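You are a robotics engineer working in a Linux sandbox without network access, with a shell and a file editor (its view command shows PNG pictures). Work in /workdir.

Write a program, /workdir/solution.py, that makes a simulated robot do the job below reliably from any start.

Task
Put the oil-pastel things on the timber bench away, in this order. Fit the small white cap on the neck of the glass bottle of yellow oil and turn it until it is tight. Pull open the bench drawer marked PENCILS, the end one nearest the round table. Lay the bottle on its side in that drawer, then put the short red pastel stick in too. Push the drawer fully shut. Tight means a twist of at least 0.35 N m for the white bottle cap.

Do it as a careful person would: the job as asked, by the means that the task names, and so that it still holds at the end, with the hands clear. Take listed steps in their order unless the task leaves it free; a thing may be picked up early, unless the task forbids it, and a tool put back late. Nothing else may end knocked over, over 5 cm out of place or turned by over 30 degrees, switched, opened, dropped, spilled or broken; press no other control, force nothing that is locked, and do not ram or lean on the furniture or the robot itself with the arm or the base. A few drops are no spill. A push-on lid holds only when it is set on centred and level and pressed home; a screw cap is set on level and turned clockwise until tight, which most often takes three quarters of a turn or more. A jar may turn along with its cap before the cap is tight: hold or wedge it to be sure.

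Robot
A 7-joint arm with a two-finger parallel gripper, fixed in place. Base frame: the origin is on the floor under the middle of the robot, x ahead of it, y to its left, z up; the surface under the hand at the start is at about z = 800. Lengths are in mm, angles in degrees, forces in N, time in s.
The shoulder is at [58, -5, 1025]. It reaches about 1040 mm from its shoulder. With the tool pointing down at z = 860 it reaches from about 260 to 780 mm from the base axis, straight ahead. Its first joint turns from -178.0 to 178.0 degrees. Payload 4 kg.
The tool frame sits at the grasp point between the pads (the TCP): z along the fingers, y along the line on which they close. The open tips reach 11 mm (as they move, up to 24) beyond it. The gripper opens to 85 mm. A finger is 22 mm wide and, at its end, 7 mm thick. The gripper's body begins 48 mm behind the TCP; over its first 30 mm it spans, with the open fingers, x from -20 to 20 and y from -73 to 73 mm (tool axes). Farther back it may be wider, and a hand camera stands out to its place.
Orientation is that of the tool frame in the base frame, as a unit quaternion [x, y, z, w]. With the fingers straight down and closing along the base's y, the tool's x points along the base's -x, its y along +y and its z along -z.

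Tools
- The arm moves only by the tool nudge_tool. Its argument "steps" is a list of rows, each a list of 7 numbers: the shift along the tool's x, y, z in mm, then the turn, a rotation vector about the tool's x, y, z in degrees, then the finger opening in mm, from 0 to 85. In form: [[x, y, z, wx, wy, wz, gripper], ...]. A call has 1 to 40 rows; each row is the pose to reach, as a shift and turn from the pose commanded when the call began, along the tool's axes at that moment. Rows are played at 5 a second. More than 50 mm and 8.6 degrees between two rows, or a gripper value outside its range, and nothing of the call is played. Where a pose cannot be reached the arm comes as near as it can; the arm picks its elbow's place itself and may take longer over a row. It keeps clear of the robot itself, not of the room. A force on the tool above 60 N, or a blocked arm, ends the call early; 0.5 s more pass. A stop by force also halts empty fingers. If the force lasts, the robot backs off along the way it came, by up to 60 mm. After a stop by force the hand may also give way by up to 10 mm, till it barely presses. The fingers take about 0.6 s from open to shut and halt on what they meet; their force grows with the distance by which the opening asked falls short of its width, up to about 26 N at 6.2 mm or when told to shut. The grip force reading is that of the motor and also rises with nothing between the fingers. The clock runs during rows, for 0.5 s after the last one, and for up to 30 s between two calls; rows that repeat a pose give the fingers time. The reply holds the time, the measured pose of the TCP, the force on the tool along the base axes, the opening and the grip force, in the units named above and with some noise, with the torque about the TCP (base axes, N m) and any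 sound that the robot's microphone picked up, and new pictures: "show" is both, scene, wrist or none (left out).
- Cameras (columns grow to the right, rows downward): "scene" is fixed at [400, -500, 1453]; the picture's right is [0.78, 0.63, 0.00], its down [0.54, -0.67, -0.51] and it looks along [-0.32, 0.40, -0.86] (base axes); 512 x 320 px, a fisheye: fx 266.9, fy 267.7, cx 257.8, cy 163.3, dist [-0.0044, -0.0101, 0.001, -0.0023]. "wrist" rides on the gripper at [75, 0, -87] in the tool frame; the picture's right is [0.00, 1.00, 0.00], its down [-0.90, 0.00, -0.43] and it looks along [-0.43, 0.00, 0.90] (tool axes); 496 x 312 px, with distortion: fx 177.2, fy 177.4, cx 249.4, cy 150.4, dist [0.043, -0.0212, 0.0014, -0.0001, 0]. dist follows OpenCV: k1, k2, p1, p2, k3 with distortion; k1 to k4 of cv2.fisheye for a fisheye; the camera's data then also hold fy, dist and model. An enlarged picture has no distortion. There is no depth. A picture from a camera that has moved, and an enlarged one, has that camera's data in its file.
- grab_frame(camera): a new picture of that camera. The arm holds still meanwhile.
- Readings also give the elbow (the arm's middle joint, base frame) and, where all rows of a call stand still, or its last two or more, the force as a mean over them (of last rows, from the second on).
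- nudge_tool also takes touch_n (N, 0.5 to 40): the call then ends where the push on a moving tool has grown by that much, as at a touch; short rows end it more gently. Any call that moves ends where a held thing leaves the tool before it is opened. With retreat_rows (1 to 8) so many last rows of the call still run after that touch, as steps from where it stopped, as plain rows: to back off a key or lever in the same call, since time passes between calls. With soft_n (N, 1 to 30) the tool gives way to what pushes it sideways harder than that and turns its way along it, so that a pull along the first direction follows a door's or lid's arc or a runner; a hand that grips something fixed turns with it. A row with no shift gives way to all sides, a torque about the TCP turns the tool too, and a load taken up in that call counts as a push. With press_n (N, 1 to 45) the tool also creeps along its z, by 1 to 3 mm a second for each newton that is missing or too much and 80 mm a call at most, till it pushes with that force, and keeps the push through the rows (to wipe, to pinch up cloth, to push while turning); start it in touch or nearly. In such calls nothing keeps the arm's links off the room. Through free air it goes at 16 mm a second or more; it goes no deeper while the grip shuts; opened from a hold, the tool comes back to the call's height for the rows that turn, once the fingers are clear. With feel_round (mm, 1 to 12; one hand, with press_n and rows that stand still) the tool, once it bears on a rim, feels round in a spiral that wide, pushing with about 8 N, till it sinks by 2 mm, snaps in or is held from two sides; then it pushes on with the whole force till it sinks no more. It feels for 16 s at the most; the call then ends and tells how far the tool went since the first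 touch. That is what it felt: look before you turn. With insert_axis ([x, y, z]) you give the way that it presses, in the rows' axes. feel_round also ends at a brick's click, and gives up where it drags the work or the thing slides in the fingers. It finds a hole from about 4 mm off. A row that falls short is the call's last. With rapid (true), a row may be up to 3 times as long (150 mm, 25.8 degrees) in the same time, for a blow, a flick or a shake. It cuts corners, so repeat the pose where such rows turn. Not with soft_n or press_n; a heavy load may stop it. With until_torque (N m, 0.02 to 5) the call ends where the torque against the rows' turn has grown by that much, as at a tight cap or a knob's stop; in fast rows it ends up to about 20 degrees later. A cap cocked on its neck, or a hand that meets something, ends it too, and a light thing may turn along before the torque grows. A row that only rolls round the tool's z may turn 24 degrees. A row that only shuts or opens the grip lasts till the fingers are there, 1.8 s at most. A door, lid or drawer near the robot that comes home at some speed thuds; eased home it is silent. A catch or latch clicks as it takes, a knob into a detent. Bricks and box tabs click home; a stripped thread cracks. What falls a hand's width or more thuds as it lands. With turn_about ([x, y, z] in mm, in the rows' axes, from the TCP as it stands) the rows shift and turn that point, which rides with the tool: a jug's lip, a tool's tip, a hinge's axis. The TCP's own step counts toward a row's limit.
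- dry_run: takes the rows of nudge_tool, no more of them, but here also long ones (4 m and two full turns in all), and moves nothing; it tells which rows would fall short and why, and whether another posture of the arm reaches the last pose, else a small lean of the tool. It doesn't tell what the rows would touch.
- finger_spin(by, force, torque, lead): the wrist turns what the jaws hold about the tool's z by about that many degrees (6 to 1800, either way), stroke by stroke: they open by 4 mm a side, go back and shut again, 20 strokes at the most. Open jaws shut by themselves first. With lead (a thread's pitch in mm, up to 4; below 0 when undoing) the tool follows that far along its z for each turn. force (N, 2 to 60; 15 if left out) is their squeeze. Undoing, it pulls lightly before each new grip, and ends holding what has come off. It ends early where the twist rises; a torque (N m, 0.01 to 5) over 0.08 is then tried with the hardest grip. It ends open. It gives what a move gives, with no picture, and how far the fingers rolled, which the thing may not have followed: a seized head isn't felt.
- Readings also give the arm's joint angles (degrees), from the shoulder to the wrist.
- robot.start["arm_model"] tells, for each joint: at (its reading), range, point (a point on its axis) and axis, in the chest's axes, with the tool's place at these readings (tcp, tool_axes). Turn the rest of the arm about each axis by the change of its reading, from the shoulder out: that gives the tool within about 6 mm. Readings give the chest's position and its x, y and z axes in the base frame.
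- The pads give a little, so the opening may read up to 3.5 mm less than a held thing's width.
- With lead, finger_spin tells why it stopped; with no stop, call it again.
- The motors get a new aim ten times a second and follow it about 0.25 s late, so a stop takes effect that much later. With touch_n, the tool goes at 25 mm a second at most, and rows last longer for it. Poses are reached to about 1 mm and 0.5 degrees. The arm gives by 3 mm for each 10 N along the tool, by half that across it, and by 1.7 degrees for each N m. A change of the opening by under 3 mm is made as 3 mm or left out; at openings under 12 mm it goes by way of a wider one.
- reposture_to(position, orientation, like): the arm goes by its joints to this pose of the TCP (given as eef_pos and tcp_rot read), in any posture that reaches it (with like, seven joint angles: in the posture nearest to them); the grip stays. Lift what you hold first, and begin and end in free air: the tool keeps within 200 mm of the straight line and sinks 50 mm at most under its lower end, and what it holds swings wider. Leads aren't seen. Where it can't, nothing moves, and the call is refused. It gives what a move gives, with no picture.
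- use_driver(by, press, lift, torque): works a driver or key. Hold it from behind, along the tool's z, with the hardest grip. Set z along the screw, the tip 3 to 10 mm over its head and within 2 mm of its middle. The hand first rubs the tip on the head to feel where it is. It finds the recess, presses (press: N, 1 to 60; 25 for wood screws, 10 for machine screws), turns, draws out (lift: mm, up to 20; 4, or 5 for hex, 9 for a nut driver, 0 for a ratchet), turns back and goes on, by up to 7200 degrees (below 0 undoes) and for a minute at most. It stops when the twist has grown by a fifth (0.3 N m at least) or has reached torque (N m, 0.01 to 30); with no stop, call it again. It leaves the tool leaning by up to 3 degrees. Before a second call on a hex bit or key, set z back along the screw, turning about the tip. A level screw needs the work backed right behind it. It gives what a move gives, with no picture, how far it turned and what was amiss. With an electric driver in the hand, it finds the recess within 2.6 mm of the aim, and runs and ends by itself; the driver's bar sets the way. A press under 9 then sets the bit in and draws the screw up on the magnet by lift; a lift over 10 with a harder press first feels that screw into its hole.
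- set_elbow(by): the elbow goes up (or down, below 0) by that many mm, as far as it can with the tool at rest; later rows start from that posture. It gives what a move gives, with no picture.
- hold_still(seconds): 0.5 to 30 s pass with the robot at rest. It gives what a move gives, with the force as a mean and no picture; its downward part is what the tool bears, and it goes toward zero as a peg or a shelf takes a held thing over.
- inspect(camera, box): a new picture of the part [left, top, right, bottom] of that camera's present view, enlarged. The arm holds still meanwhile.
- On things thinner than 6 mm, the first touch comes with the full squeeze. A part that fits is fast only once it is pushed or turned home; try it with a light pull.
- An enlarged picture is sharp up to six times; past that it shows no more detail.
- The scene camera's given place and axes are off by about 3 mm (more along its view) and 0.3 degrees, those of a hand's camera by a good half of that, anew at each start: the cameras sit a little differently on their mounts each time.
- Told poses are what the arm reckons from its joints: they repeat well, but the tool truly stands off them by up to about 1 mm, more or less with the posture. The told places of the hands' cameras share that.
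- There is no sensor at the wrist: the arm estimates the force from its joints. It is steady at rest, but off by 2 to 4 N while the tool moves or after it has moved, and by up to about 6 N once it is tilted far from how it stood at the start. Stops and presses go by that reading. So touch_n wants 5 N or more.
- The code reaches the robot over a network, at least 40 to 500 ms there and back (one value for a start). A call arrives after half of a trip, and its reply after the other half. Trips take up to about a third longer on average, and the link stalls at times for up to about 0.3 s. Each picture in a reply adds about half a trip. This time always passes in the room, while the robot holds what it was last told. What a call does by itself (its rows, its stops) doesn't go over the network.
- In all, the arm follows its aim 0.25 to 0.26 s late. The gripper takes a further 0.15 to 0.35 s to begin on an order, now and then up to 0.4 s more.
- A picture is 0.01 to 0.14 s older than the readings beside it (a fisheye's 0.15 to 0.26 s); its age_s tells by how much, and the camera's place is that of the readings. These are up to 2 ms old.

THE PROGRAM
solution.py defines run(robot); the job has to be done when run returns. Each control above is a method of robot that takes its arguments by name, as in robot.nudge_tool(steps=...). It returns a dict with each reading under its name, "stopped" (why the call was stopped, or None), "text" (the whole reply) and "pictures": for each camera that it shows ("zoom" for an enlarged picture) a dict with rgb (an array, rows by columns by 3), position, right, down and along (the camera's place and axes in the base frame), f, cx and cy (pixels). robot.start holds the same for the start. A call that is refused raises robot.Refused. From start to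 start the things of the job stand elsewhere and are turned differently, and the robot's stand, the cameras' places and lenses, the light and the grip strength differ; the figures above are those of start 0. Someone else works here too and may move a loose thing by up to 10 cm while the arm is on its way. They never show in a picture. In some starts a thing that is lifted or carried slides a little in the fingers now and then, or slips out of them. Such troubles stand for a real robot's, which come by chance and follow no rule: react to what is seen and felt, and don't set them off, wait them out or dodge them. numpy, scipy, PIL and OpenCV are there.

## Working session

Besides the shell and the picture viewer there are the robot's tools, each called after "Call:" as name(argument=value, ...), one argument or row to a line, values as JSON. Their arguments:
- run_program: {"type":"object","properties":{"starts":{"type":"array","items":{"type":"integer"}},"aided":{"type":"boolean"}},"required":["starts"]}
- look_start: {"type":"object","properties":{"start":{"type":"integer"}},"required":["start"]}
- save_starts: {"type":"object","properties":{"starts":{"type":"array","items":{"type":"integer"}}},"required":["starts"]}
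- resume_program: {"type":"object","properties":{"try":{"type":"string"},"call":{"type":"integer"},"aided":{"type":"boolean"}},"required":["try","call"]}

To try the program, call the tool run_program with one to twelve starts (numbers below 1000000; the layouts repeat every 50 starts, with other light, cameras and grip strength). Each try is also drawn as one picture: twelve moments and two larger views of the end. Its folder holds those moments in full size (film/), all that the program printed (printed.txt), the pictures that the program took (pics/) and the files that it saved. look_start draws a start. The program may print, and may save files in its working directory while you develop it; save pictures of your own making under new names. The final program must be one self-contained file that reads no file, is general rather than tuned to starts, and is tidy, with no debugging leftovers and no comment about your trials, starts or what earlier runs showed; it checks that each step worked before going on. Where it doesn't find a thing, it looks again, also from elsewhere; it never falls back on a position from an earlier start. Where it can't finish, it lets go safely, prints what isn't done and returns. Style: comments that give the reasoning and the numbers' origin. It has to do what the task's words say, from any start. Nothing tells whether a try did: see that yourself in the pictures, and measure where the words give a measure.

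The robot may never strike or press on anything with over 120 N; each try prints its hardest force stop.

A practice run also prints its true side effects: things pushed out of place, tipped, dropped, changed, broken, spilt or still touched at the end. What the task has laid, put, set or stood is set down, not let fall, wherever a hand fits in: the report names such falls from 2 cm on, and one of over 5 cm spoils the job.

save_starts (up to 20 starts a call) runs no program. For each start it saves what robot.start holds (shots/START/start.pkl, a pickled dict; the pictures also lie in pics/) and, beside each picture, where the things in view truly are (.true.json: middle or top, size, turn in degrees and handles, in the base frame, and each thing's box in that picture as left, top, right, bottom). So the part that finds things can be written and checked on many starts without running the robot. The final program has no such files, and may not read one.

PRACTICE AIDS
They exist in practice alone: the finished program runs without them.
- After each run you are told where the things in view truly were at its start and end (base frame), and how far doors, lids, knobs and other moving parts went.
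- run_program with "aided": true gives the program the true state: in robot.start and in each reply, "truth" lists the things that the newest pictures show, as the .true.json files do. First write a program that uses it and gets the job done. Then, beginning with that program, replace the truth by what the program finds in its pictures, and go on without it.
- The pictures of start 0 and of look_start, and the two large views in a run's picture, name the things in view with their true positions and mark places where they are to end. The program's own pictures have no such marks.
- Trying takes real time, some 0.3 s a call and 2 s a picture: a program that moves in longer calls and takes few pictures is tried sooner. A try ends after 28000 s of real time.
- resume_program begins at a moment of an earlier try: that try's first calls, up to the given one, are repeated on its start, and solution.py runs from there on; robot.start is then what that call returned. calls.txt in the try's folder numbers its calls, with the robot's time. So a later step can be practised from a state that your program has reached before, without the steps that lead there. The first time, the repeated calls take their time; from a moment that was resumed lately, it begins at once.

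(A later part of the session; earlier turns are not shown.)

```bash
cd /workdir; cat dev/parts/a_head.py dev/parts/b_plan.py
```

```text
"""Cap the oil bottle, then put it and the red pastel away in the PENCILS drawer.

Everything is found with the wrist camera, because the scene camera need not
show the bench at all.  Lengths are in mm, angles in degrees, forces in N.
Poses are 4 x 4 matrices in the base frame.
"""
import itertools
from collections import namedtuple

import cv2
import numpy as np
from scipy.spatial.transform import Rotation

# The furniture, measured in wrist pictures.  Bench frame: origin on the floor
# under the top's front corner at the round table's end (the left one for who
# faces the drawers), x into the bench, y to the left.
BENCH_Z = 800.0
BENCH_LENGTH, BENCH_DEPTH = 1900.0, 850.0
DRAWER_Y = -280.0                 # middle of the end drawer, the PENCILS one
HANDLE_X, HANDLE_Z = -25.0, 690.0
HANDLE_LENGTH, HANDLE_WIDTH = 110.0, 10.0
FRONT_X, FRONT_THICKNESS, FRONT_HALF_WIDTH = 15.0, 18.0, 164.0
DRAWER_HALF_WIDTH, DRAWER_FLOOR_Z, DRAWER_TOP_Z = 141.0, 638.0, 756.0

# The things, measured likewise; heights count from their foot.
CAP_RADIUS, CAP_HEIGHT = 17.0, 22.0
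BOTTLE_RADIUS, BOTTLE_HEIGHT = 29.0, 143.0
CAPPED_HEIGHT = 147.0
BOTTLE_GRIP_HEIGHT = 62.0         # about its centre of mass, so it hangs level
PASTEL_LENGTH, PASTEL_WIDTH = 64.0, 12.0

UP = np.array([0.0, 0.0, 1.0])


class Stuck(Exception):
    """A step can't be finished."""


# ---------------------------------------------------------------- geometry

def unit(vector):
    return vector / np.linalg.norm(vector, axis=-1, keepdims=True)


def level(heading):
    """The horizontal unit vector with that heading."""
    angle = np.radians(heading)
    return np.array([np.cos(angle), np.sin(angle), 0.0])


def heading_of(vector):
    return np.degrees(np.arctan2(vector[1], vector[0]))


def wrapped(angle, period=360.0):
    return (angle + period / 2) % period - period / 2


def at_height(point, z):
    return np.array([point[0], point[1], z], float)


def apart(a, b):
    """Horizontal distance."""
    return np.hypot(a[0] - b[0], a[1] - b[1])


def turn(axis, angle):
    return Rotation.from_euler(axis, angle, degrees=True).as_matrix()


def make_pose(position, rotation):
    pose = np.eye(4)
    pose[:3, :3], pose[:3, 3] = rotation, position
    return pose


def tool_pose(position, heading, pitch, roll=0.0):
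    """The fingers point along heading, pitch below the horizontal.  Without
    roll they close horizontally and the camera rides on top."""
    z = level(heading) * np.cos(np.radians(pitch)) - UP * np.sin(np.radians(pitch))
    y = level(heading - 90)
    return make_pose(position, np.column_stack([np.cross(y, z), y, z]) @ turn("z", roll))


def placed(pose, position):
    return make_pose(position, pose[:3, :3])


def shifted(pose, offset):
    return placed(pose, pose[:3, 3] + offset)


def raised_to(pose, z):
    return placed(pose, at_height(pose[:3, 3], z))


def backed(pose, distance):
    return shifted(pose, -distance * pose[:3, 2])


def rolled(pose, angle):
    return make_pose(pose[:3, 3], pose[:3, :3] @ turn("z", angle))


def to_base(frame, points):
    return np.asarray(points, float) @ frame[:3, :3].T + frame[:3, 3]


def to_local(frame, points):
    return (np.asarray(points, float) - frame[:3, 3]) @ frame[:3, :3]


# Obstacles are functions that give each point's distance from them.

def box(frame, low, high):
    middle, half = np.add(high, low) / 2, np.subtract(high, low) / 2

    def distance(points):
        beyond = np.abs(to_local(frame, points) - middle) - half
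        return np.linalg.norm(np.maximum(beyond, 0), axis=-1) + np.minimum(beyond.max(axis=-1), 0)
    return distance


def rod(start, end, radius):
    start, span = np.asarray(start, float), np.subtract(end, start)

    def distance(points):
        part = np.clip((points - start) @ span / (span @ span), 0, 1)
        return np.linalg.norm(points - start - part[..., None] * span, axis=-1) - radius
    return distance


def distance_from(obstacles, points):
    return np.min([obstacle(points) for obstacle in obstacles], axis=0)


# ---------------------------------------------------------------- planning

# The robot's own stand, measured in pictures.  The arm doesn't avoid it by
# itself, and the plate is as high as the drawer.
PLATE = box(np.eye(4), (-88, -132, 700), (162, 215, 740))
STAND = [PLATE,
         rod((0, 0, 0), (0, 0, 700), 75),                 # pedestal
         rod((-55, 165, 740), (-55, 165, 1500), 25),      # camera mast
         rod((-50, 165, 1545), (-10, 150, 1545), 65)]     # its head

WRIST_BEHIND_TCP = 309.5          # from robot.start["arm_model"]
WRIST_REACH = (255.0, 727.0)      # from the shoulder, with the elbow 4+ deg off its ends

# Spheres that cover the hand, but for the finger tips, which are meant to come
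# close to things: x, y, z in the tool frame, radius, and y's share of the opening.
HAND = np.array([(0, 0, -250, 48, 0), (0, 0, -200, 46, 0), (0, 0, -155, 44, 0), (0, 0, -112, 42, 0),
                 (0, 0, -76, 30, 0), (80, 0, -98, 22, 0), (55, 0, -120, 20, 0)]      # .. camera, bracket
                + [(x, side * y, z, radius, side * share) for side in (-1, 1) for x, y, z, radius, share in
                   ((56, 28, -160, 26, 0), (0, 41, -72, 22, 0.125), (0, 18, -40, 17, 0.425), (0, 4, -10, 12, 0.5))])

# A chain of poses joined by straight moves, and the fingers' widest opening on it.
Plan = namedtuple("Plan", "poses opening cost note", defaults=(0.0, None))


class Planner:
    """The arm's kinematics, and the choice of a way and a posture for a move."""

    def __init__(self, start):
        model = start["arm_model"]
        chest = make_pose(start["chest position"], np.array(start["chest axes"]).T)
        self.zero = np.array(model["at"])
        self.low, self.high = np.array(model["range"], float).T
        self.points = to_base(chest, model["point"])
        self.axes = unit(np.array(model["axis"]) @ chest[:3, :3].T)
        self.tool = chest @ make_pose(model["tcp"], np.array(model["tool_axes"]).T)
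        self.shoulder = at_height(self.points[0], self.points[1][2])
        self.column = rod(at_height(self.shoulder, 740), self.shoulder, 65)

    def forward(self, joints):
        """Tool poses, and the joints' points and axes, for many postures at once."""
        angles = np.radians(joints - self.zero)[..., None, None]
        moved = np.tile(np.eye(4), (len(joints), 1, 1))
        points, axes = np.empty((2, len(joints), 7, 3))
        for j, (point, axis) in enumerate(zip(self.points, self.axes)):
            rotation = moved[:, :3, :3]
            points[:, j], axes[:, j] = rotation @ point + moved[:, :3, 3], rotation @ axis
            skew = np.cross(np.eye(3), axis)
            rotation = rotation @ (np.eye(3) + np.sin(angles[:, j]) * skew
                                   + (1 - np.cos(angles[:, j])) * (skew @ skew))
            moved[:, :3, :3], moved[:, :3, 3] = rotation, points[:, j] - rotation @ point
        return moved @ self.tool, points, axes

    def solve(self, targets, joints, rounds):
        """Least-motion inverse kinematics, which is how the arm itself follows
        rows.  Gives the joints and the error left (1 degree counts as 5 mm)."""
        lever = 300.0
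        for left in range(rounds, -1, -1):
            poses, points, axes = self.forward(joints)
            twist = Rotation.from_matrix(targets[:, :3, :3] @ poses[:, :3, :3].transpose(0, 2, 1))
            error = np.hstack([targets[:, :3, 3] - poses[:, :3, 3], lever * twist.as_rotvec()])
            if left == 0 or np.abs(error).max() < 0.3:
                return joints, np.linalg.norm(error, axis=1)
            rates = np.concatenate([np.cross(axes, poses[:, None, :3, 3] - points), lever * axes], axis=2)
            damped = rates.transpose(0, 2, 1) @ rates + 100 * np.eye(6)
            step = np.degrees(rates @ np.linalg.solve(damped, error[..., None]))[..., 0]
            joints = joints + step * np.minimum(1, 25 / (np.abs(step).max(axis=1, keepdims=True) + 1e-9))

    def hand_clearance(self, poses, obstacles, opening):
        local = HAND[:, :3] + np.multiply.outer(opening, np.outer(HAND[:, 4], (0, 1, 0)))
        centres = local @ np.swapaxes(poses[..., :3, :3], -1, -2) + poses[..., None, :3, 3]
        return (distance_from(obstacles + STAND + [self.column], centres) - HAND[:, 3]).min(axis=-1)

    def clearance(self, joints, obstacles, opening):
        """The least gap that the arm leaves.  Its links, some 45 mm in radius,
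        count as thicker because their place is only predicted."""
        poses, points, _ = self.forward(joints)
        shoulder, elbow, wrist = points[:, 1, None], points[:, 3, None], points[:, 5, None]
        upper = shoulder + np.linspace(0.3, 1, 8)[:, None] * (elbow - shoulder)
        fore = elbow + np.linspace(0.2, 1, 5)[:, None] * (wrist - elbow)
        links = distance_from(obstacles + STAND, np.concatenate([upper, fore], axis=1)).min(axis=1)
        links = np.minimum(links, self.column(fore).min(axis=1))
        return np.minimum(links - 72, self.hand_clearance(poses, obstacles, opening))

    def joint_room(self, joints):
        return np.minimum(joints - self.low, self.high - joints).min(axis=-1)

    def within_reach(self, poses):
        wrists = poses[..., :3, 3] - WRIST_BEHIND_TCP * poses[..., :3, 2]
        reach = np.linalg.norm(wrists - self.shoulder, axis=-1)
        return (reach > WRIST_REACH[0]) & (reach < WRIST_REACH[1])

    def sift(self, plans, obstacles):
        """The plans, cheapest first, that pass a quick test of their single poses, the arm's links aside."""
        if not plans:
            return []
        poses, openings = np.array([plan.poses for plan in plans]), np.array([[plan.opening] for plan in plans])
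        fit = self.within_reach(poses) & (self.hand_clearance(poses, obstacles, openings) > 4)
        return sorted(itertools.compress(plans, fit.all(axis=1)), key=lambda plan: plan.cost)

    def postures(self, targets):
        """Postures for each pose: seven places of the elbow, the wrist bent either way."""
        swings = np.tile([0.0, -15, 15, -32, 32, -50, 50], len(targets))
        owner = np.repeat(np.arange(len(targets)), 7)
        wrists = targets[owner, :3, 3] - WRIST_BEHIND_TCP * targets[owner, :3, 2] - self.shoulder
        seeds = np.tile([0.0, 45, 0, 80, 0, 60, 0], (len(owner), 1))
        seeds[:, 0], seeds[:, 2] = heading_of(wrists.T) + swings, 2 * swings
        joints, error = self.solve(targets[owner], seeds, 40)
        flipped = joints * [1, 1, 1, 1, 1, -1, 1] + [0, 0, 0, 0, 180, 0, 180]
        joints = wrapped(np.vstack([joints, flipped]))
        good = (np.tile(error, 2) < 1) & (self.joint_room(joints) > 3)
        return joints[good], np.tile(owner, 2)[good]

    def choose(self, plans, obstacles, now):
        """The best of some plans and the posture to begin it in, or None.

        Each plan is played through from each posture, and is rated by the least
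        room that it leaves to obstacles and to the joints' ends.
        """
        plans = self.sift(plans, obstacles)
        for first in range(0, min(len(plans), 800), 100):
            batch = plans[first:first + 100]
            chains, openings, costs = (np.array(column) for column in zip(*(plan[:3] for plan in batch)))
            starts, owner = self.postures(chains[:, 0])
            room = self.play(chains[owner], starts, obstacles, openings[owner])
            if (room > 0).any():
                effort = 0.02 * np.abs(starts - now).max(axis=1) + 0.04 * np.abs(starts[:, 2])
                best = np.argmax(np.where(room > 0, room - effort - costs[owner], -np.inf))
                return batch[owner[best]], starts[best]
        return None

    def play(self, chains, joints, obstacles, openings):
        """The least room along each chain, up to 25; 0 where it can't be followed."""
        room, joints = np.full(len(chains), 25.0), joints.copy()
        for leg in range(chains.shape[1] - 1):
            begin, end = chains[:, leg], chains[:, leg + 1]
            shift = end[:, :3, 3] - begin[:, :3, 3]
            twist = Rotation.from_matrix(end[:, :3, :3] @ begin[:, :3, :3].transpose(0, 2, 1)).as_rotvec()
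            steps = 1 + int(max(np.linalg.norm(shift, axis=1).max(initial=0) / 35,
                                np.degrees(np.linalg.norm(twist, axis=1).max(initial=0)) / 12))
            for part in np.linspace(0, 1, steps + 1)[1:]:
                live = np.flatnonzero(room > 0)
                if not len(live):
                    return room
                targets = begin[live]
                targets[:, :3, 3] += part * shift[live]
                targets[:, :3, :3] = Rotation.from_rotvec(part * twist[live]).as_matrix() @ targets[:, :3, :3]
                reached, error = self.solve(targets, joints[live], 4)
                here = np.minimum(self.clearance(reached, obstacles, openings[live]) - 3,
                                  2 * (self.joint_room(reached) - 5))
                # A leap of the joints means a singular posture on the way.
                smooth = (error < 2) & (np.abs(reached - joints[live]).max(axis=1) < 35)
                room[live], joints[live] = np.where(smooth, np.minimum(room[live], here), 0), reached
        return room

    def route(self, now, goal, obstacles, opening):
        """Postures to pass from now to goal: straight if that is clear, else by one more."""
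        need = min(15, self.clearance(np.array([now, goal]), obstacles, opening).min() - 3)

        def clear(a, b):
            steps = np.linspace(a, b, 2 + int(np.abs(b - a).max() / 4))
            return self.clearance(steps, obstacles, opening).min() >= need
        if clear(now, goal):
            return [goal]
        random = np.random.default_rng(0)
        spread = random.normal(size=(600, 7)) * random.uniform(5, 50, size=(600, 1))
        vias = np.clip((now + goal) / 2 + spread, self.low + 8, self.high - 8)
        vias = vias[self.clearance(vias, obstacles, opening) > need + 10]
        for via in sorted(vias, key=lambda q: np.linalg.norm(q - now) + np.linalg.norm(q - goal)):
            if clear(now, via) and clear(via, goal):
                return [via, goal]
        raise Stuck("the arm has no clear way")


# ---------------------------------------------------------------- moving

class Hand:
    """The robot's calls, in terms of base-frame poses."""

    def __init__(self, robot):
        self.robot = robot
        self.planner = Planner(robot.start)
        self.reading = robot.start
        self.opening = 85.0

    @property
    def pose(self):
        return make_pose(self.reading["eef_pos"], Rotation.from_quat(self.reading["tcp_rot"]).as_matrix())

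    @property
    def position(self):
        return np.array(self.reading["eef_pos"])

    @property
    def joints(self):
        return np.array(self.reading["joint angles"])

    @property
    def width(self):
        return self.reading["grip_width"]

    def play(self, rows, **options):
        """Play rows of shift and turn; tells whether they ran to their end."""
        steps = [[*map(float, row), float(self.opening)] for row in rows]
        self.reading = self.robot.nudge_tool(steps=steps, **options)
        return not self.reading["stopped"]

    def move(self, target, speed=200.0, spin=40.0, **options):
        """Go straight to a pose, easing in and out; speeds are the peaks, per second."""
        relative = np.linalg.inv(self.pose) @ target
        whole = np.r_[relative[:3, 3], Rotation.from_matrix(relative[:3, :3]).as_rotvec(degrees=True)]
        # Rows come 5 a second; a cosine ramp peaks at pi / 2 times its mean speed.
        count = 1 + int(5 * np.pi / 2 * max(np.linalg.norm(whole[:3]) / speed, np.linalg.norm(whole[3:]) / spin))
        if count > 40:
            halfway = self.pose @ make_pose(whole[:3] / 2, Rotation.from_rotvec(whole[3:] / 2, degrees=True).as_matrix())
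            return self.move(halfway, speed, spin, **options) and self.move(target, speed, spin, **options)
        return self.play(np.outer((1 - np.cos(np.pi * np.arange(1, count + 1) / count)) / 2, whole), **options)

    def go(self, *targets, within=4.0, **options):
        """Moves through free air, which have to arrive.  A move ends some 1 mm off,
        differently each time, and more after a push; then it is made again."""
        for target in targets:
            for _ in range(4):
                if not self.move(target, **options):
                    raise Stuck("the arm was stopped on its way")
                miss = np.linalg.norm(self.position - target[:3, 3])
                if miss < within:
                    break
            if miss > 12:
                raise Stuck("the arm didn't get where it was sent")

    def settle(self, target):
        self.go(target, within=0.9)

    def press(self, force, rows=6):
        self.play(np.zeros((rows, 6)), press_n=force)

    def twist(self, angle, speed, **options):
        """Roll about the fingers, clockwise as seen from behind them; gives the torque at the end."""
        count = int(np.ceil(5 * abs(angle) / speed))
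        self.play(np.outer(np.arange(1, count + 1) / count, [0, 0, 0, 0, 0, angle]), **options)
        return -np.dot(self.reading["moment"], self.pose[:3, 2])

    def feel(self, target, force=6.0, speed=20.0):
        """Creep toward a pose; tells whether something was touched on the way."""
        relative = np.linalg.inv(self.pose) @ target
        whole = np.r_[relative[:3, 3], Rotation.from_matrix(relative[:3, :3]).as_rotvec(degrees=True)]
        count = min(40, 1 + int(5 * np.linalg.norm(whole[:3]) / speed))
        return not self.play(np.outer(np.arange(1, count + 1) / count, whole), touch_n=force)

    def grip(self, opening):
        """Open or shut the fingers and wait for them; gives their width."""
        self.opening = opening
        self.play(np.zeros((3, 6)))
        return self.width

    def travel(self, goal, obstacles):
        """Go by the joints to a posture."""
        for posture in self.planner.route(self.joints, goal, obstacles, self.opening):
            self.reposture(posture)

    def reposture(self, goal, splits=4):
        """The robot picks another, unchecked way when the tool would stray far
        from the straight line or sink, so such moves are made in halves."""
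        if np.abs(goal - self.joints).max() < 1:
            return
        poses = self.planner.forward(np.linspace(self.joints, goal, 15))[0]
        path = poses[:, :3, 3]
        strays = np.linalg.norm(path - np.linspace(path[0], path[-1], 15), axis=1).max() > 140
        sinks = path[:, 2].min() < min(path[0, 2], path[-1, 2]) - 35
        if not (strays or sinks) or not splits:
            try:
                self.reading = self.robot.reposture_to(
                    position=path[-1].tolist(), like=goal.tolist(),
                    orientation=Rotation.from_matrix(poses[-1, :3, :3]).as_quat().tolist())
            except self.robot.Refused:
                if not splits:
                    raise Stuck("the arm found no way to its next posture")
            else:
                if self.reading["stopped"]:
                    raise Stuck("the arm was stopped on its way")
                return
        self.reposture((self.joints + goal) / 2, splits - 1)
        self.reposture(goal, splits - 1)
```

```bash
cd /workdir; cat dev/parts/c0_thing.py dev/parts/d_job.py
```

```text
# ---------------------------------------------------------------- seeing

CAMERA_IN_TOOL = np.array([75.0, 0.0, -87.0])


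class Thing(namedtuple("Thing", "name middle heading lying capped", defaults=(0.0, False, False))):
    """A loose thing; the heading of one that lies is that from its foot to its top."""

    @property
    def radius(self):
        return {"cap": CAP_RADIUS, "bottle": BOTTLE_RADIUS, "pastel": PASTEL_WIDTH / 2}[self.name]

    @property
    def length(self):
        bottle = CAPPED_HEIGHT if self.capped else BOTTLE_HEIGHT
        return {"cap": CAP_HEIGHT, "bottle": bottle, "pastel": PASTEL_LENGTH}[self.name]

    @property
    def floor(self):
        """The height of what it rests on."""
        return self.middle[2] - (self.radius if self.lying else self.length / 2)

    @property
    def on_top(self):
        """On the bench, not in the drawer."""
        return self.middle[2] > BENCH_Z

    @property
    def footprint(self):
        return max(self.length / 2, self.radius) if self.lying else self.radius

    def ends(self):
        """The ends of a rod of the thing's radius that about covers it."""
        half = max(self.length / 2 - self.radius / 2, 1) * (level(self.heading) if self.lying else UP)
        return self.middle - half, self.middle + half

    def turn_to(self, other):
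        if not self.lying:
            return 0.0
        return wrapped(other.heading - self.heading, 180 if self.name == "pastel" else 360)

    def change_to(self, other):
        """How far it has moved at the most, to lie as the other does."""
        if other.lying != self.lying:
            return np.inf
        return np.linalg.norm(other.middle - self.middle) + np.radians(abs(self.turn_to(other))) * self.footprint

    def carry_along(self, pose, other):
        """A pose that is to the other as the given one is to this."""
        rotation = turn("z", self.turn_to(other))
        return make_pose(other.middle + rotation @ (pose[:3, 3] - self.middle), rotation @ pose[:3, :3])


# ---------------------------------------------------------------- the job

HOVER_Z = 1020.0                  # the finger tips pass 40 mm over the bottle
CAP_CARRY_Z = 995.0               # the held cap's rim passes 25 mm over the neck
NEAREST_SPOT = 480.0              # from the shoulder
UPRIGHT_REACH = {"bottle": 660.0, "cap": 700.0, "pastel": 700.0}      # with the hand upright over it
PULL = (190.0, 270.0)             # less leaves no room for bottle and hand, more isn't needed
HALFWAY = 100.0                   # from here on the hand may stand steeply over the handle
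HANDLE_OPENING = 36.0
FINGER_TIP, FINGER_HALF_WIDTH = 24.0, 11.0
STANDOFF = {"cap": 70.0, "pastel": 70.0, "bottle": 100.0}

# The bottle stands on the bench with nothing but friction to keep it from
# turning along: 0.012 N m for each newton that bears on it, as read from the
# wrist torque.  So the cap is pressed down hard for the last of the turn.
TIGHT = 0.35
RUN_DOWN_PRESS, TIGHTEN_PRESS = 10.0, 38.0
TOP_OPENING = 21.0
RUN_DOWN_TURN = 270.0             # the cap seats about 245 degrees after it is set on


class Slipped(Exception):
    """What was carried has left the fingers."""


def pinch_pose(thing, heading, pitch, roll=0.0):
    """A grasp of a low thing: the lowest corner of the shut fingers ends
    2.5 mm over what the thing lies on, beside the thing's middle."""
    sin, cos = np.sin(np.radians(pitch)), np.cos(np.radians(pitch))
    position = at_height(thing.middle, thing.floor + 2.5 + FINGER_TIP * sin + FINGER_HALF_WIDTH * cos)
    return tool_pose(position - FINGER_HALF_WIDTH * cos * level(heading), heading, pitch, roll)


class Job:
    def __init__(self, robot):
        self.hand = Hand(robot)
        self.planner = self.hand.planner
        self.eyes = Eyes(robot)
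        self.bench = None             # the bench frame, once it is found
        self.things = {}              # where each was last seen
        self.shut_handle = None       # the middle of the handle with the drawer shut
        self.pulled = 0.0
        self.capped = False

    # ---- what is where

    @property
    def inward(self):
        """The heading in which the drawer shuts."""
        return heading_of(self.bench[:3, 0])

    def reach(self, point):
        return apart(point, self.planner.shoulder)

    def bearing(self, point):
        return heading_of(point - self.planner.shoulder)

    def drawer_parts(self, pulled):
        frame = self.bench @ make_pose((-pulled, DRAWER_Y, 0), np.eye(3))
        inner, low = FRONT_X + FRONT_THICKNESS, DRAWER_FLOOR_Z - 10
        return [box(frame, (FRONT_X, -FRONT_HALF_WIDTH, low), (inner, FRONT_HALF_WIDTH, DRAWER_TOP_Z)),
                box(frame, (inner, -DRAWER_HALF_WIDTH - 14, low), (400, -DRAWER_HALF_WIDTH, 745)),
                box(frame, (inner, DRAWER_HALF_WIDTH, low), (400, DRAWER_HALF_WIDTH + 14, 745))]

    def obstacles(self, but=None, drawer=True):
        """The furniture, and all loose things but the one that is handled."""
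        found = [box(self.bench, (0, -BENCH_LENGTH, 0), (BENCH_DEPTH, 0, BENCH_Z)),
                 box(self.bench, (325, -BENCH_LENGTH, 0), (BENCH_DEPTH, -468, 820)),     # canvases
                 box(self.bench, (530, -BENCH_LENGTH, 0), (BENCH_DEPTH, -460, 880)),     # boards
                 box(self.bench, (480, -BENCH_LENGTH, 0), (BENCH_DEPTH, -950, 1080)),    # paint bottles
                 box(self.bench, (-100, 230, 0), (2000, 2000, 900))]                     # chairs, round table
        if drawer and self.pulled > 0:
            found += self.drawer_parts(self.pulled)
        for name, thing in self.things.items():
            if name != but and (drawer or thing.on_top):
                found.append(rod(*thing.ends(), thing.radius + (8 if name == "bottle" else 0)))
        return found

    def travel(self, posture):
        """Change posture high over the bench, where it doesn't matter what was moved on it."""
        if self.bench is None:
            below = box(np.eye(4), (-2000, -2000, 0), (2000, 2000, 900))
            obstacles = [below]
        else:
            obstacles = self.obstacles() + [box(self.bench, (0, -BENCH_LENGTH, 0), (BENCH_DEPTH, 0, 975))]
        self.hand.travel(posture, obstacles)

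    def hover(self, pose, z=HOVER_Z):
        """A pose high over another, drawn toward the robot as far as the arm needs."""
        pose = raised_to(pose, max(z, pose[2, 3]))
        wrist = backed(pose, WRIST_BEHIND_TCP)[:3, 3] - self.planner.shoulder
        excess = np.hypot(*wrist[:2]) - np.sqrt(max((WRIST_REACH[1] - 25) ** 2 - wrist[2] ** 2, 0))
        return shifted(pose, -max(excess, 0) * level(heading_of(wrist)))

    def way_in(self, grasp, standoff):
        near = backed(grasp, standoff)
        return [self.hover(near), near, grasp]

    def way_out(self, pose, standoff):
        return self.way_in(pose, standoff)[::-1]

    def choose(self, plans, but=None, drawer=True):
        return self.planner.choose(plans, self.obstacles(but, drawer), self.hand.joints)

    # ---- looking

    def find_bench(self):
        """Look round from above; the robot may stand at any side of the corner."""
        pictures = []
        side = 1 if self.bearing(self.hand.position) > 0 else -1
        for bearings, height in (((60, 0, -60), 1200), ((-85, -30, 30, 85), 1130)):
            for bearing in side * np.array(bearings):
                position = at_height(self.planner.shoulder + 460 * level(bearing), height)
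                plans = [Plan([tool_pose(position, bearing, 56)] * 2, 85.0)]
                choice = self.planner.choose(plans, [], self.hand.joints)
                if choice:
                    self.travel(choice[1])
                    pictures.append(self.eyes.view())
            self.bench = self.eyes.find_bench(pictures)
            if self.bench is not None:
                return
        raise Stuck("the bench wasn't found")

    def look_from_above(self, target, side=0.0, height=430.0):
        """Put the camera over the near side of a point, with that point well above the fingers in its picture."""
        plans = []
        for slant, swing in itertools.product((20, 28, 36, 44, 12), (0, -15, 15)):
            heading = self.bearing(target) + side + swing
            # The camera looks 25.5 degrees under the fingers' line; the point is to lie 14 over its axis.
            pose = tool_pose(np.zeros(3), heading, 90 - slant + 14 - 25.5)
            camera = target + height * (UP - np.tan(np.radians(slant)) * level(heading))
            pose = placed(pose, camera - pose[:3, :3] @ CAMERA_IN_TOOL)
            plans.append(Plan([pose] * 2, 85.0, 0.3 * abs(slant - 20) + 0.2 * abs(swing)))
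        choice = self.choose(plans)
        if choice:
            self.travel(choice[1])
        return bool(choice)

    def search(self, names):
        """Look for things all over the bench's end, from one place after another."""
        missing = set(names)
        for name in missing:
            self.things.pop(name, None)
        for x, y, side in ((250, -260, 0), (250, -400, 35), (250, -130, -35), (130, -300, -20), (400, -250, 20)):
            if self.look_from_above(to_base(self.bench, (x, y, BENCH_Z)), side):
                self.things.update(self.eyes.search_bench(self.bench, missing, self.capped, self.things))
                missing -= set(self.things)
            if not missing:
                return
        raise Stuck("not found: " + ", ".join(sorted(missing)))

    def look_again(self, name):
        """See a thing anew from where the hand is; gives how far it is from where it was."""
        before = self.things[name]
        seen = self.eyes.find_near(before, self.bench)
        if seen is None:
            del self.things[name]
            return np.inf
        self.things[name] = seen
        return before.change_to(seen)

    def need(self, *names):
        missing = [name for name in names if name not in self.things]
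        if missing:
            self.search(missing)

    # ---- picking up and setting down

    def pick(self, name, choice, width):
        """Play a plan's first three poses and take hold of the thing.

        It is looked at again from each, since someone may have moved it.  Gives the
        grasp as it was made, or None, with the hand back up, if it didn't work.
        """
        plan, posture = choice
        high, near, grasp = plan.poses[:3]
        planned = self.things[name]
        self.travel(posture)
        self.hand.grip(plan.opening)
        self.look_again(name)
        if name not in self.things or planned.change_to(self.things[name]) > 25:
            return None
        near = planned.carry_along(near, self.things[name])
        self.hand.go(near)
        self.look_again(name)
        if name in self.things and planned.change_to(self.things[name]) < 30:
            grasp = planned.carry_along(grasp, self.things[name])
            near = backed(grasp, STANDOFF[name])
            self.hand.go(near, backed(grasp, 0.55 * STANDOFF[name]), speed=100)
            if self.look_again(name) < 8 and not self.hand.feel(grasp, speed=25):
                self.hand.settle(grasp)
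                if abs(self.hand.grip(0) - width) < 5:
                    return self.hand.pose
                self.hand.grip(plan.opening)
        self.hand.go(near, high)
        return None

    def carry(self, *poses, **options):
        width = self.hand.width
        for pose in poses:
            arrived = self.hand.move(pose, **options)
            if self.hand.width < width - 5 or "left" in str(self.hand.reading["stopped"]):
                raise Slipped()
            if not arrived:
                raise Stuck("the arm was stopped while carrying")

    def set_down(self, pose, opening):
        """Lower what is held until it bears, also if it slid in the fingers, and let go."""
        if not self.hand.feel(shifted(pose, -12 * UP), speed=12):
            raise Stuck("nothing was felt under the held thing")
        self.hand.grip(opening)

    def free_spots(self, name):
        """Some places on the bench, with their costs, that the upright hand reaches: away
        from the edges and the other things, and not in the hand's way to those."""
        grid = [(x, y, BENCH_Z) for x in range(50, 460, 15) for y in range(-640, -49, 15) if x < 260 or y > -400]
        spots = to_base(self.bench, grid)
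        reach = np.linalg.norm((spots - self.planner.shoulder)[:, :2], axis=1)
        fit = (reach > NEAREST_SPOT) & (reach < UPRIGHT_REACH[name] - 12)
        costs = (0.04 * np.abs(reach - 585) + 0.015 * np.linalg.norm(spots - self.things[name].middle, axis=1)
                 + 0.12 * np.maximum(0, 100 - np.abs(grid)[:, :2].min(axis=1)))
        for other in self.things.values():
            if other.name != name and other.on_top:
                foot = at_height(other.middle, BENCH_Z)
                gap = np.linalg.norm(spots - foot, axis=1)
                fit &= gap > 95
                costs += 0.1 * np.maximum(0, 170 - gap)
                if name == "bottle" and other.name == "cap" and self.reach(foot) > UPRIGHT_REACH["cap"]:
                    costs += 0.15 * np.maximum(0, 200 - rod(at_height(self.planner.shoulder, BENCH_Z), foot, 0)(spots))
        chosen = []
        while fit.any() and len(chosen) < 10:
            best = np.argmin(np.where(fit, costs, np.inf))
            chosen.append((costs[best], spots[best]))
            fit &= np.linalg.norm(spots - spots[best], axis=1) > 40
        return chosen

    def bring_near(self, name):
        """Move a thing to where the upright hand reaches it; tells whether there was a way.
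        It is carried just over the bench, and higher only where something lies between."""
        thing = self.things[name]
        others = [other for other in self.things.values() if other.name != name and other.on_top]
        plans, grasps = [], self.grasps(name)
        for cost, spot in self.free_spots(name):
            track = rod(at_height(thing.middle, BENCH_Z), spot + 0.1 * UP, thing.footprint + 12)
            crossed = [other for other in others if track(at_height(other.middle, BENCH_Z)) < other.footprint]
            if any(other.name == "bottle" for other in crossed):
                continue
            lift = 34.0 if crossed else 8.0
            for grasp, swing in itertools.product(grasps, (0, -30, 30)):
                begin = grasp.poses[0]
                rotation = turn("z", wrapped(self.bearing(spot) - self.bearing(thing.middle)) + swing)
                end = make_pose(spot + rotation @ (begin[:3, 3] - at_height(thing.middle, BENCH_Z)), rotation @ begin[:3, :3])
                poses = (self.way_in(begin, STANDOFF[name]) + [shifted(begin, lift * UP), shifted(end, lift * UP)]
                         + self.way_out(end, STANDOFF[name]))
                plans.append(Plan(poses, grasp.opening, cost + grasp.cost + 0.05 * abs(swing) + 0.5 * lift, (grasp.note, spot)))
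        choice = self.choose(plans, but=name)
< truncated lines 312-343 >
...ge(-90, 91, 30)):
                found.append(Plan([pinch_pose(thing, bearing + swing, pitch)], 60.0,
                                  0.15 * (90 - pitch) + 0.03 * abs(swing), 2 * CAP_RADIUS))
        else:
            for pitch, quarter in itertools.product((80, 70, 60, 50, 40, 32, 25, 20), (0, 90, 180, 270)):
                by_ends = quarter % 180 > 0
                # Fingers that close on the stick turn it straight, so they may come askew.
                for skew in (0, -8, 8) if by_ends else (0, -15, 15, -30, 30, -45, 45):
                    heading = thing.heading + quarter + skew
                    swing = abs(wrapped(heading - bearing))
                    if swing < 100:
                        found.append(Plan([pinch_pose(thing, heading, pitch)], 85.0 if by_ends else 42 + 0.8 * abs(skew),
                                          0.15 * (90 - pitch) + 0.02 * swing + 0.25 * abs(skew) + 6 * by_ends,
                                          PASTEL_LENGTH if by_ends else PASTEL_WIDTH))
        return self.planner.sift(found, self.obstacles(name))

    def repeat(self, step, name):
        """Try a step until it tells that it is done."""
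        for _ in range(10):
            try:
                if step():
                    return
            except Slipped:
                self.recover()
        raise Stuck(f"{name} kept going wrong")

    def recover(self):
        """After a slip: clear off, and forget where the things were."""
        self.hand.grip(85)
        self.hand.go(*self.way_out(self.hand.pose, 90)[1:])
        self.things.clear()

    # ---- step 1: the cap

    def fit_for_capping(self, bottle):
        x, y, _ = to_local(self.bench, bottle.middle)
        return NEAREST_SPOT - 40 < self.reach(bottle.middle) < UPRIGHT_REACH["bottle"] and x > 40 and y < -40

    def capping_plans(self):
        cap, bottle = self.things["cap"], self.things["bottle"]
        plans = []
        for roll, more in itertools.product(range(-180, 180, 20), (0, -60, -120)):
            grasp = pinch_pose(cap, self.bearing(cap.middle), 90, roll)
            over = placed(rolled(grasp, more), at_height(bottle.middle, CAP_CARRY_Z))
            poses = self.way_in(grasp, STANDOFF["cap"]) + [backed(grasp, 40), self.hover(grasp, CAP_CARRY_Z), over]
            for stroke in (180, 300):
                turns = [rolled(over, stroke * part / 3) for part in (1, 2, 3)]
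                plans.append(Plan(poses + turns, 60.0, 0.02 * abs(more) + 0.04 * (300 - stroke), stroke))
        return plans

    def cap_bottle(self):
        self.need("bottle", "cap", "pastel")
        if not self.fit_for_capping(self.things["bottle"]):
            self.rearrange("bottle", "cap", "pastel")
            return False
        choice = self.choose(self.capping_plans(), but="cap")
        if choice is None:
            self.rearrange("cap", "bottle")
            return False
        grasp = self.pick("cap", choice, 2 * CAP_RADIUS)
        if grasp is None:
            return False
        lifted, high, over = choice[0].poses[3:6]
        self.carry(lifted, high, over)
        del self.things["cap"]
        self.look_again("bottle")
        self.set_cap_on()
        self.screw_cap(choice[0].note)
        self.capped = True
        self.things["bottle"] = self.things["bottle"]._replace(capped=True)
        self.hand.go(shifted(self.hand.pose, 20 * UP))
        self.hand.go(self.hover(self.hand.pose))
        return True

    def set_cap_on(self):
        pose = self.hand.pose
        upright = tool_pose(np.zeros(3), heading_of(pose[:3, 0]), 90)
        offset = self.eyes.held_cap(pose)
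        target = placed(upright, at_height(self.things["bottle"].middle, BENCH_Z + BOTTLE_HEIGHT + 33) - at_height(upright[:3, :3] @ offset, 0))
        self.hand.settle(target)
        self.hand.feel(shifted(target, -28 * UP), speed=12)
        self.hand.press(RUN_DOWN_PRESS)

    def let_cap_go(self):
        self.hand.press(1, rows=8)
        pose = self.hand.pose
        self.hand.grip(52)
        return pose

    def screw_cap(self, stroke):
        left = RUN_DOWN_TURN
        while True:
            self.hand.twist(min(stroke, left), 45, press_n=RUN_DOWN_PRESS)
            pose = self.let_cap_go()
            left -= stroke
            if left <= 0:
                break
            self.hand.twist(-stroke, 70)
            self.hand.settle(rolled(pose, -stroke))
            self.hand.grip(0)
            self.hand.press(RUN_DOWN_PRESS)
        over = tool_pose(at_height(pose[:3, 3], BENCH_Z + CAPPED_HEIGHT + FINGER_TIP + 8), heading_of(pose[:3, 0]), 90)
        self.hand.go(over)
        self.hand.twist(-70, 70)
        self.hand.grip(TOP_OPENING)
        idle = [self.hand.twist(8, 12) for _ in range(2)]
        self.hand.settle(rolled(over, -54))
        self.hand.feel(shifted(self.hand.pose, -18 * UP), speed=12)
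        self.hand.press(22)
        self.hand.press(36)
        for _ in range(4):
            self.hand.twist(12, 10, press_n=45)
        self.hand.press(1, rows=14)

    # ---- steps 2 and 5: the drawer

    def handle_choice(self, now, then):
        """A way to take the bar, between a finger above and one below it, and to
        slide the drawer from one opening to another."""
        out = -self.bench[:3, 0]
        grasps = []
        for pitch, swing, roll in itertools.product((20, 30, 40, 50, 60, 68), (0, -15, 15, -30, 30), (-90, 90)):
            grasp = tool_pose(self.shut_handle + now * out, self.inward, pitch, roll)
            # The bar lies in the pads' plane however the hand swings about its closing line.
            # It is held 11 mm from the tips, which so stay clear of the drawer's front.
            grasp = backed(make_pose(grasp[:3, 3], grasp[:3, :3] @ turn("y", swing)), 11)
            grasps.append(Plan([grasp], HANDLE_OPENING, 0.12 * abs(swing) + 0.15 * abs(pitch - 35)))
        plans = [plan._replace(poses=self.way_in(plan.poses[0], 60)
                               + self.way_out(shifted(plan.poses[0], (then - now) * out), 60), note=then)
                 for plan in self.planner.sift(grasps, self.drawer_parts(now))]
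        return self.choose(plans, drawer=False)

    def longest_pull(self):
        """How far the drawer can come out, clear of the robot's own plate, and be shut again."""
        edge = np.linspace((FRONT_X, DRAWER_Y - FRONT_HALF_WIDTH, 720), (FRONT_X, DRAWER_Y + FRONT_HALF_WIDTH, 720), 34)
        for pull in np.arange(PULL[1], PULL[0] - 1, -10):
            if (PLATE(to_base(self.bench, edge - (pull, 0, 0))).min() > 18
                    and self.handle_choice(HALFWAY, pull) and self.handle_choice(pull + 5, HALFWAY)):
                return pull
        raise Stuck("there is no room to open the drawer")

    def take_handle(self, goal):
        """Grip the handle so as to slide the drawer to the goal or, where no one grip
        does for all the way, to halfway.  Gives that opening, or None if it didn't work."""
        choice = self.handle_choice(self.pulled, goal)
        if choice is None and abs(self.pulled - HALFWAY) > 30:
            choice = self.handle_choice(self.pulled, HALFWAY)
        if choice is None:
            raise Stuck("the drawer's handle is out of reach")
        plan, posture = choice
        high, near, grasp = plan.poses[:3]
        self.travel(posture)
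        self.hand.opening = HANDLE_OPENING
        self.hand.go(near)
        expected = self.shut_handle - self.pulled * self.bench[:3, 0]
        seen = self.eyes.find_handle(self.bench, expected)
        if seen is not None:
            grasp = shifted(grasp, seen - expected)
            self.hand.go(backed(grasp, 40))
            if not self.hand.feel(grasp, speed=25) and abs(self.hand.grip(0) - HANDLE_WIDTH) < 5:
                return plan.note
            self.hand.grip(HANDLE_OPENING)
        self.hand.go(near, high)
        return None

    def slide_drawer(self, goal):
        stop = self.take_handle(goal)
        if stop is None:
            return
        inward, begin = self.bench[:3, 0], self.hand.pose
        end = shifted(begin, (self.pulled - stop) * inward)
        if stop > 0:
            self.hand.move(end, speed=110, soft_n=10)
        else:
            # Eased home, until the stop is felt.
            self.hand.move(shifted(end, -15 * inward), speed=90, soft_n=10)
            self.home = self.hand.feel(shifted(end, 12 * inward), force=12, speed=12)
        self.pulled = max(0, self.pulled + (begin[:3, 3] - self.hand.position) @ inward)
        self.hand.grip(HANDLE_OPENING)
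        self.hand.go(*self.way_out(self.hand.pose, 60)[1:])

    def open_drawer(self):
        self.shut_handle = to_base(self.bench, (HANDLE_X, DRAWER_Y, HANDLE_Z))
        pull = self.longest_pull()
        self.slide_drawer(pull)
        return self.pulled > pull - 15

    def shut_drawer(self):
        self.slide_drawer(0.0)
        return self.pulled < 5

    # ---- steps 3 and 4: into the drawer

    def drawer_spots(self, margin):
        """Points on the floor of the drawer's open part."""
        front = FRONT_X + FRONT_THICKNESS - self.pulled
        grid = itertools.product(np.linspace(front + margin, -margin, 7),
                                 DRAWER_Y + np.linspace(margin - DRAWER_HALF_WIDTH, DRAWER_HALF_WIDTH - margin, 9),
                                 [DRAWER_FLOOR_Z])
        return to_base(self.bench, list(grid))

    def laying_poses(self, pitch):
        """Tool poses that have the bottle, taken with that pitch, lying in the drawer."""
        walls = self.obstacles("bottle")
        found = []
        for spot, swing in itertools.product(self.drawer_spots(48), range(0, 360, 30)):
            heading = self.inward + swing
            middle = spot + BOTTLE_RADIUS * UP
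            axis = middle + np.outer((29 - BOTTLE_GRIP_HEIGHT, 45, CAPPED_HEIGHT - BOTTLE_GRIP_HEIGHT - 17), level(heading))
            # The foot's rim stands out 12 mm more than a ball would.
            gap = (distance_from(walls, axis) - (BOTTLE_RADIUS + 6, BOTTLE_RADIUS, CAP_RADIUS + 7)).min()
            if gap > 10:
                # Along the drawer it doesn't roll when that is shut; at one side it leaves room for the pastel.
                aside = abs(to_local(self.bench, middle)[1] - DRAWER_Y)
                cost = 0.1 * abs(wrapped(swing, 180)) + 0.5 * max(0, 25 - gap) + 0.1 * abs(aside - 60)
                pose = backed(tool_pose(middle, heading, 90 + pitch), 3)
                found.append(Plan([pose, raised_to(pose, 895)], 85.0, cost, heading))
        return self.planner.sift(found, walls)

    def bottle_plans(self):
        lays = {pitch: self.laying_poses(pitch) for pitch in (15, 22, 29)}
        plans = []
        for grasp in self.grasps("bottle"):
            begin = grasp.poses[0]
            heading, pitch = heading_of(begin[:3, 2]), round(np.degrees(np.arcsin(-begin[2, 2])))
            for lay in lays[pitch][:30]:
                end = lay.poses[0]
                lifted, over = shifted(begin, 35 * UP), raised_to(end, 895)
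                short = wrapped(lay.note - heading)
                for change in (short, short - np.copysign(360, short)):
                    if abs(change) < 215:
                        turning = [tool_pose(lifted[:3, 3] + part * (over[:3, 3] - lifted[:3, 3]),
                                             heading + part ** 2 * change, pitch + 90 * np.sin(np.pi / 2 * part))
                                   for part in (0.25, 0.5, 0.75)]
                        poses = self.way_in(begin, STANDOFF["bottle"]) + [lifted, *turning, over, end, over, self.hover(over)]
                        plans.append(Plan(poses, 85.0, grasp.cost + lay.cost + 0.02 * abs(change), lay.note))
        return plans

    def lay_bottle(self):
        self.need("bottle")
        choice = self.choose(self.bottle_plans(), but="bottle")
        if choice is None:
            self.rearrange("bottle", "pastel")
            return False
        heading = choice[0].note
        if self.pick("bottle", choice, 2 * BOTTLE_RADIUS) is None:
            return False
        *way, end, over, high = choice[0].poses[3:]
        self.carry(*way, shifted(end, 20 * UP))
        self.set_down(end, 85)
        middle = backed(end, -3)[:3, 3] + (CAPPED_HEIGHT / 2 - BOTTLE_GRIP_HEIGHT) * level(heading)
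        self.things["bottle"] = Thing("bottle", middle, heading, lying=True, capped=True)
        self.hand.go(shifted(end, 70 * UP), speed=100)
        self.hand.go(over, high)
        self.look_again("bottle")
        return True

    def pastel_plans(self):
        pastel = self.things["pastel"]
        obstacles = self.obstacles("pastel")
        plans = []
        for pitch in (90, 75, 60):
            ends = []
            for spot, heading in itertools.product(self.drawer_spots(45), self.inward + np.arange(0, 360, 30)):
                lying = pastel._replace(middle=spot + PASTEL_WIDTH / 2 * UP, heading=heading)
                gap = distance_from(obstacles, np.linspace(*lying.ends(), 5)).min()
                if gap > 28:
                    pose = pinch_pose(lying, heading, pitch)
                    ends.append(Plan([pose, raised_to(pose, 870)], 42.0, 0.2 * max(0, 60 - gap), lying))
            ends = self.planner.sift(ends, obstacles)
            for heading, end in itertools.product((pastel.heading, pastel.heading + 180), ends[:80]):
                grasp = pinch_pose(pastel, heading, pitch)
                over = raised_to(end.poses[0], 870)
                poses = self.way_in(grasp, STANDOFF["pastel"]) + [raised_to(grasp, 860), over, end.poses[0], over, self.hover(over)]
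                change = abs(wrapped(end.note.heading - heading))
                plans.append(Plan(poses, 42.0, end.cost + 0.2 * (90 - pitch) + 0.02 * change, end.note))
        return plans

    def put_pastel(self):
        self.need("pastel")
        choice = self.choose(self.pastel_plans(), but="pastel")
        if choice is None:
            self.rearrange("pastel")
            return False
        if self.pick("pastel", choice, PASTEL_WIDTH) is None:
            return False
        *way, end, over, high = choice[0].poses[3:]
        self.carry(*way, shifted(end, 15 * UP))
        self.set_down(end, 35)
        self.things["pastel"] = choice[0].note
        self.hand.go(shifted(end, 70 * UP))
        self.look_again("pastel")
        self.hand.go(over, high)
        return True


def run(robot):
    job = Job(robot)
    steps = [("capping the bottle", job.cap_bottle), ("opening the drawer", job.open_drawer),
             ("laying the bottle in the drawer", job.lay_bottle), ("putting the pastel in", job.put_pastel),
             ("shutting the drawer", job.shut_drawer)]
    try:
        job.find_bench()
        while steps:
            job.repeat(steps[0][1], steps[0][0])
            steps.pop(0)
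    except (Stuck, robot.Refused) as trouble:
        print(f"Stopped: {trouble}. Not done: {', '.join(name for name, _ in steps)}.")
```

```bash
cd /workdir; cat dev/parts/x_shim.py dev/parts/y_log.py dev/build.sh
```

```text
# ================= DEV: truth eyes
import pickle, sys, time
NAMES = {"bottle": "linseed oil bottle", "cap": "white bottle cap", "pastel": "dark red pastel"}
def _proj(pic, P):
    P = np.atleast_2d(P) - pic['position']
    x, y, z = P @ pic['right'], P @ pic['down'], P @ pic['along']
    a, b = x / z, y / z
    d = pic.get('dist')
    if d is not None:
        r2 = np.minimum(a * a + b * b, 3); k = 1 + d[0] * r2 + d[1] * r2 * r2
        a, b = a * k, b * k
    return np.column_stack([pic['cx'] + pic['f'] * a, pic['cy'] + pic.get('fy', pic['f']) * b]), z
class Eyes:
    def __init__(s, robot):
        s.r = robot; s.T = {}; s.note(robot.start); s.n = 0
    def note(s, o):
        t = o.get('truth') or []
        if isinstance(t, dict): t = t.get('things', [])
        s.now = {k['name']: k for k in t}
        s.T.update(s.now)
    def keep(s, tag, pic, **kw):
        s.n += 1
        pic = dict(pic); pic['rgb'] = cv2.imencode('.png', pic['rgb'])[1]
        pickle.dump(dict(tag=tag, pic=pic, truth=dict(s.T), now=list(s.now), pose=JOB[0].hand.pose, width=JOB[0].hand.width, pulled=JOB[0].pulled,
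                         capped=JOB[0].capped, **kw), open(f'v{s.n:03d}_{tag}.pkl', 'wb'))
    def view(s, tag='survey', **kw):
        o = s.r.grab_frame(camera='wrist'); s.note(o); s.pic = o['pictures']['wrist']; s.keep(tag, s.pic, **kw)
        return s.pic
    def zoom(s, tag, P, size, **kw):
        c, z = _proj(s.pic, P); c = c[0]; w = np.clip(s.pic['f'] * size / z[0], 83, 496); h = w * 312 / 496
        if z[0] < 0: return
        x0 = np.clip(c[0] - w / 2, 0, 496 - w); y0 = np.clip(c[1] - h / 2, 0, 312 - h)
        o = s.r.inspect(camera='wrist', box=[int(x0), int(y0), int(x0 + w), int(y0 + h)]); s.note(o); s.keep(tag, o['pictures']['zoom'], **kw)
    def thing(s, name, capped):
        t = s.T.get(NAMES[name])
        if t is None: return None
        c = np.array(t['centre'], float)
        if name == 'pastel': return Thing(name, c, t['yaw'] + 90, True)
        if t['tilt'] > 20: print('TILTED', t)
        if name == 'bottle' and t['tilt'] > 60: return Thing(name, c, JOB[0].things['bottle'].heading if 'bottle' in JOB[0].things else 0, True, capped)
        if name == 'bottle': return Thing(name, at_height(c, 800 + (147 if capped else 143) / 2), capped=capped)
        return Thing(name, c)
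    def find_bench(s, pics):
        dr = s.T.get('pencils drawer')
        if dr is None: return None
        h = np.array(dr['handles'][0][:2]); v = -np.array(dr['axis'][:2]); v /= np.linalg.norm(v); u = np.array([-v[1], v[0]])
        return make_pose([*(h + 25 * v + 280 * u), 0], np.array([[*v, 0], [*u, 0], [0, 0, 1]]).T)
    def search_bench(s, bench, names, capped, known):
        s.view('search'); out = {}; now = set(s.now)
        for n in sorted(names):
            if NAMES[n] in now:
                out[n] = s.thing(n, capped); s.zoom('far_' + n, out[n].middle, 300 if n == 'bottle' else 160)
        return out
    def find_near(s, thing, bench):
        s.view('near_' + thing.name, expect=tuple(thing))
        if NAMES[thing.name] not in s.now: print('NOT IN VIEW', thing.name); return None
        t = s.thing(thing.name, thing.capped)
        if thing.change_to(t) > 4: print('MOVED', thing, '->', t)
        s.zoom('zoom_' + thing.name, t.middle, 300 if thing.name == 'bottle' else 150, expect=tuple(thing))
        return t
    def held_cap(s, pose):
        s.view('held'); t = s.T[NAMES['cap']]; s.zoom('heldzoom', np.array(t['centre']), 120)
        off = to_local(pose, t['centre']); print('held cap', off, t)
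        return off
    def find_handle(s, bench, expected):
        s.view('handle', expect=expected); s.zoom('handlezoom', expected, 260, expect=expected)
        return np.array(s.T['pencils drawer']['handles'][0], float)


# ================= DEV: logging
import sys
import builtins
_f = open('log.txt', 'w')
def print(*a):
    builtins.print(*a, file=_f, flush=True)
    if str(a[0]).startswith('Stopped'): builtins.print(*a)
JOB = [None]
class Log:
    def __init__(s, r): s.r = r; s.start = r.start; s.Refused = r.Refused; s.n = 0; s.d0 = 0
    def __getattr__(s, name):
        def call(**kw):
            st = []; f = sys._getframe(1)
            while f and f.f_code.co_name not in ('repeat', 'run', '_run'): st.append(f.f_code.co_name); f = f.f_back
            try: o = getattr(s.r, name)(**kw)
            except s.Refused as e: print('REFUSED', name, e); raise
            s.n += 1
            if 'eef_pos' in o:
                extra = [p for p in o['text'].split('\n') if p.split(':')[0] not in ('time', 'eef_pos', 'tcp_rot', 'force', 'moment', 'grip_width', 'grasp_force', 'joint angles', 'elbow', 'chest position', 'chest axes', "joints allow a turn about the tool's z of", 'truth')]
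                print(s.n, f"t{o['time']:.0f}", '<'.join(x for x in st if x not in ('play', 'move', '<genexpr>')), 'p', o['eef_pos'], 'F', o['force'], 'M', o['moment'], 'w', o['grip_width'], o['grasp_force'], 'j', [round(j) for j in o['joint angles']], '|'.join(extra)[:400])
            if 'twist' in st and 'press_n' in kw and 'truth' in s.start:
                t = s.r.grab_frame(camera='wrist')['truth']; s.n += 1; t = {k['name']: k for k in t}
                b, c = t['linseed oil bottle'], t['white bottle cap']
                print('TRUTH', b['centre'], b['yaw'], b['tilt'], c['centre'], c['yaw'], 'diff', (b['yaw'] - c['yaw'] - s.d0) % 360)
            if 'truth' in o and 'held_cap' in st:
                t = {k['name']: k for k in o['truth']}
                if 'linseed oil bottle' in t and 'white bottle cap' in t: s.d0 = t['linseed oil bottle']['yaw'] - t['white bottle cap']['yaw']
            return o
        return call
_Job = Job
class Job(_Job):
    def __init__(s, r): JOB[0] = s; _Job.__init__(s, r)
_run = run
def run(robot):
    np.set_printoptions(precision=1, suppress=True)
    _run(Log(robot))
#!/bin/bash
cd /workdir/dev/parts
case $1 in
 aided) cat a_head.py b_plan.py c0_thing.py x_shim.py d_job.py y_log.py > /workdir/solution.py;;
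 dev) cat a_head.py b_plan.py c0_thing.py c1_eyes.py d_job.py y_log.py z_keep.py > /workdir/solution.py;;
 final) cat a_head.py b_plan.py c0_thing.py c1_eyes.py d_job.py > /workdir/solution.py;;
esac
python -m py_compile /workdir/solution.py; wc -l /workdir/solution.py
```

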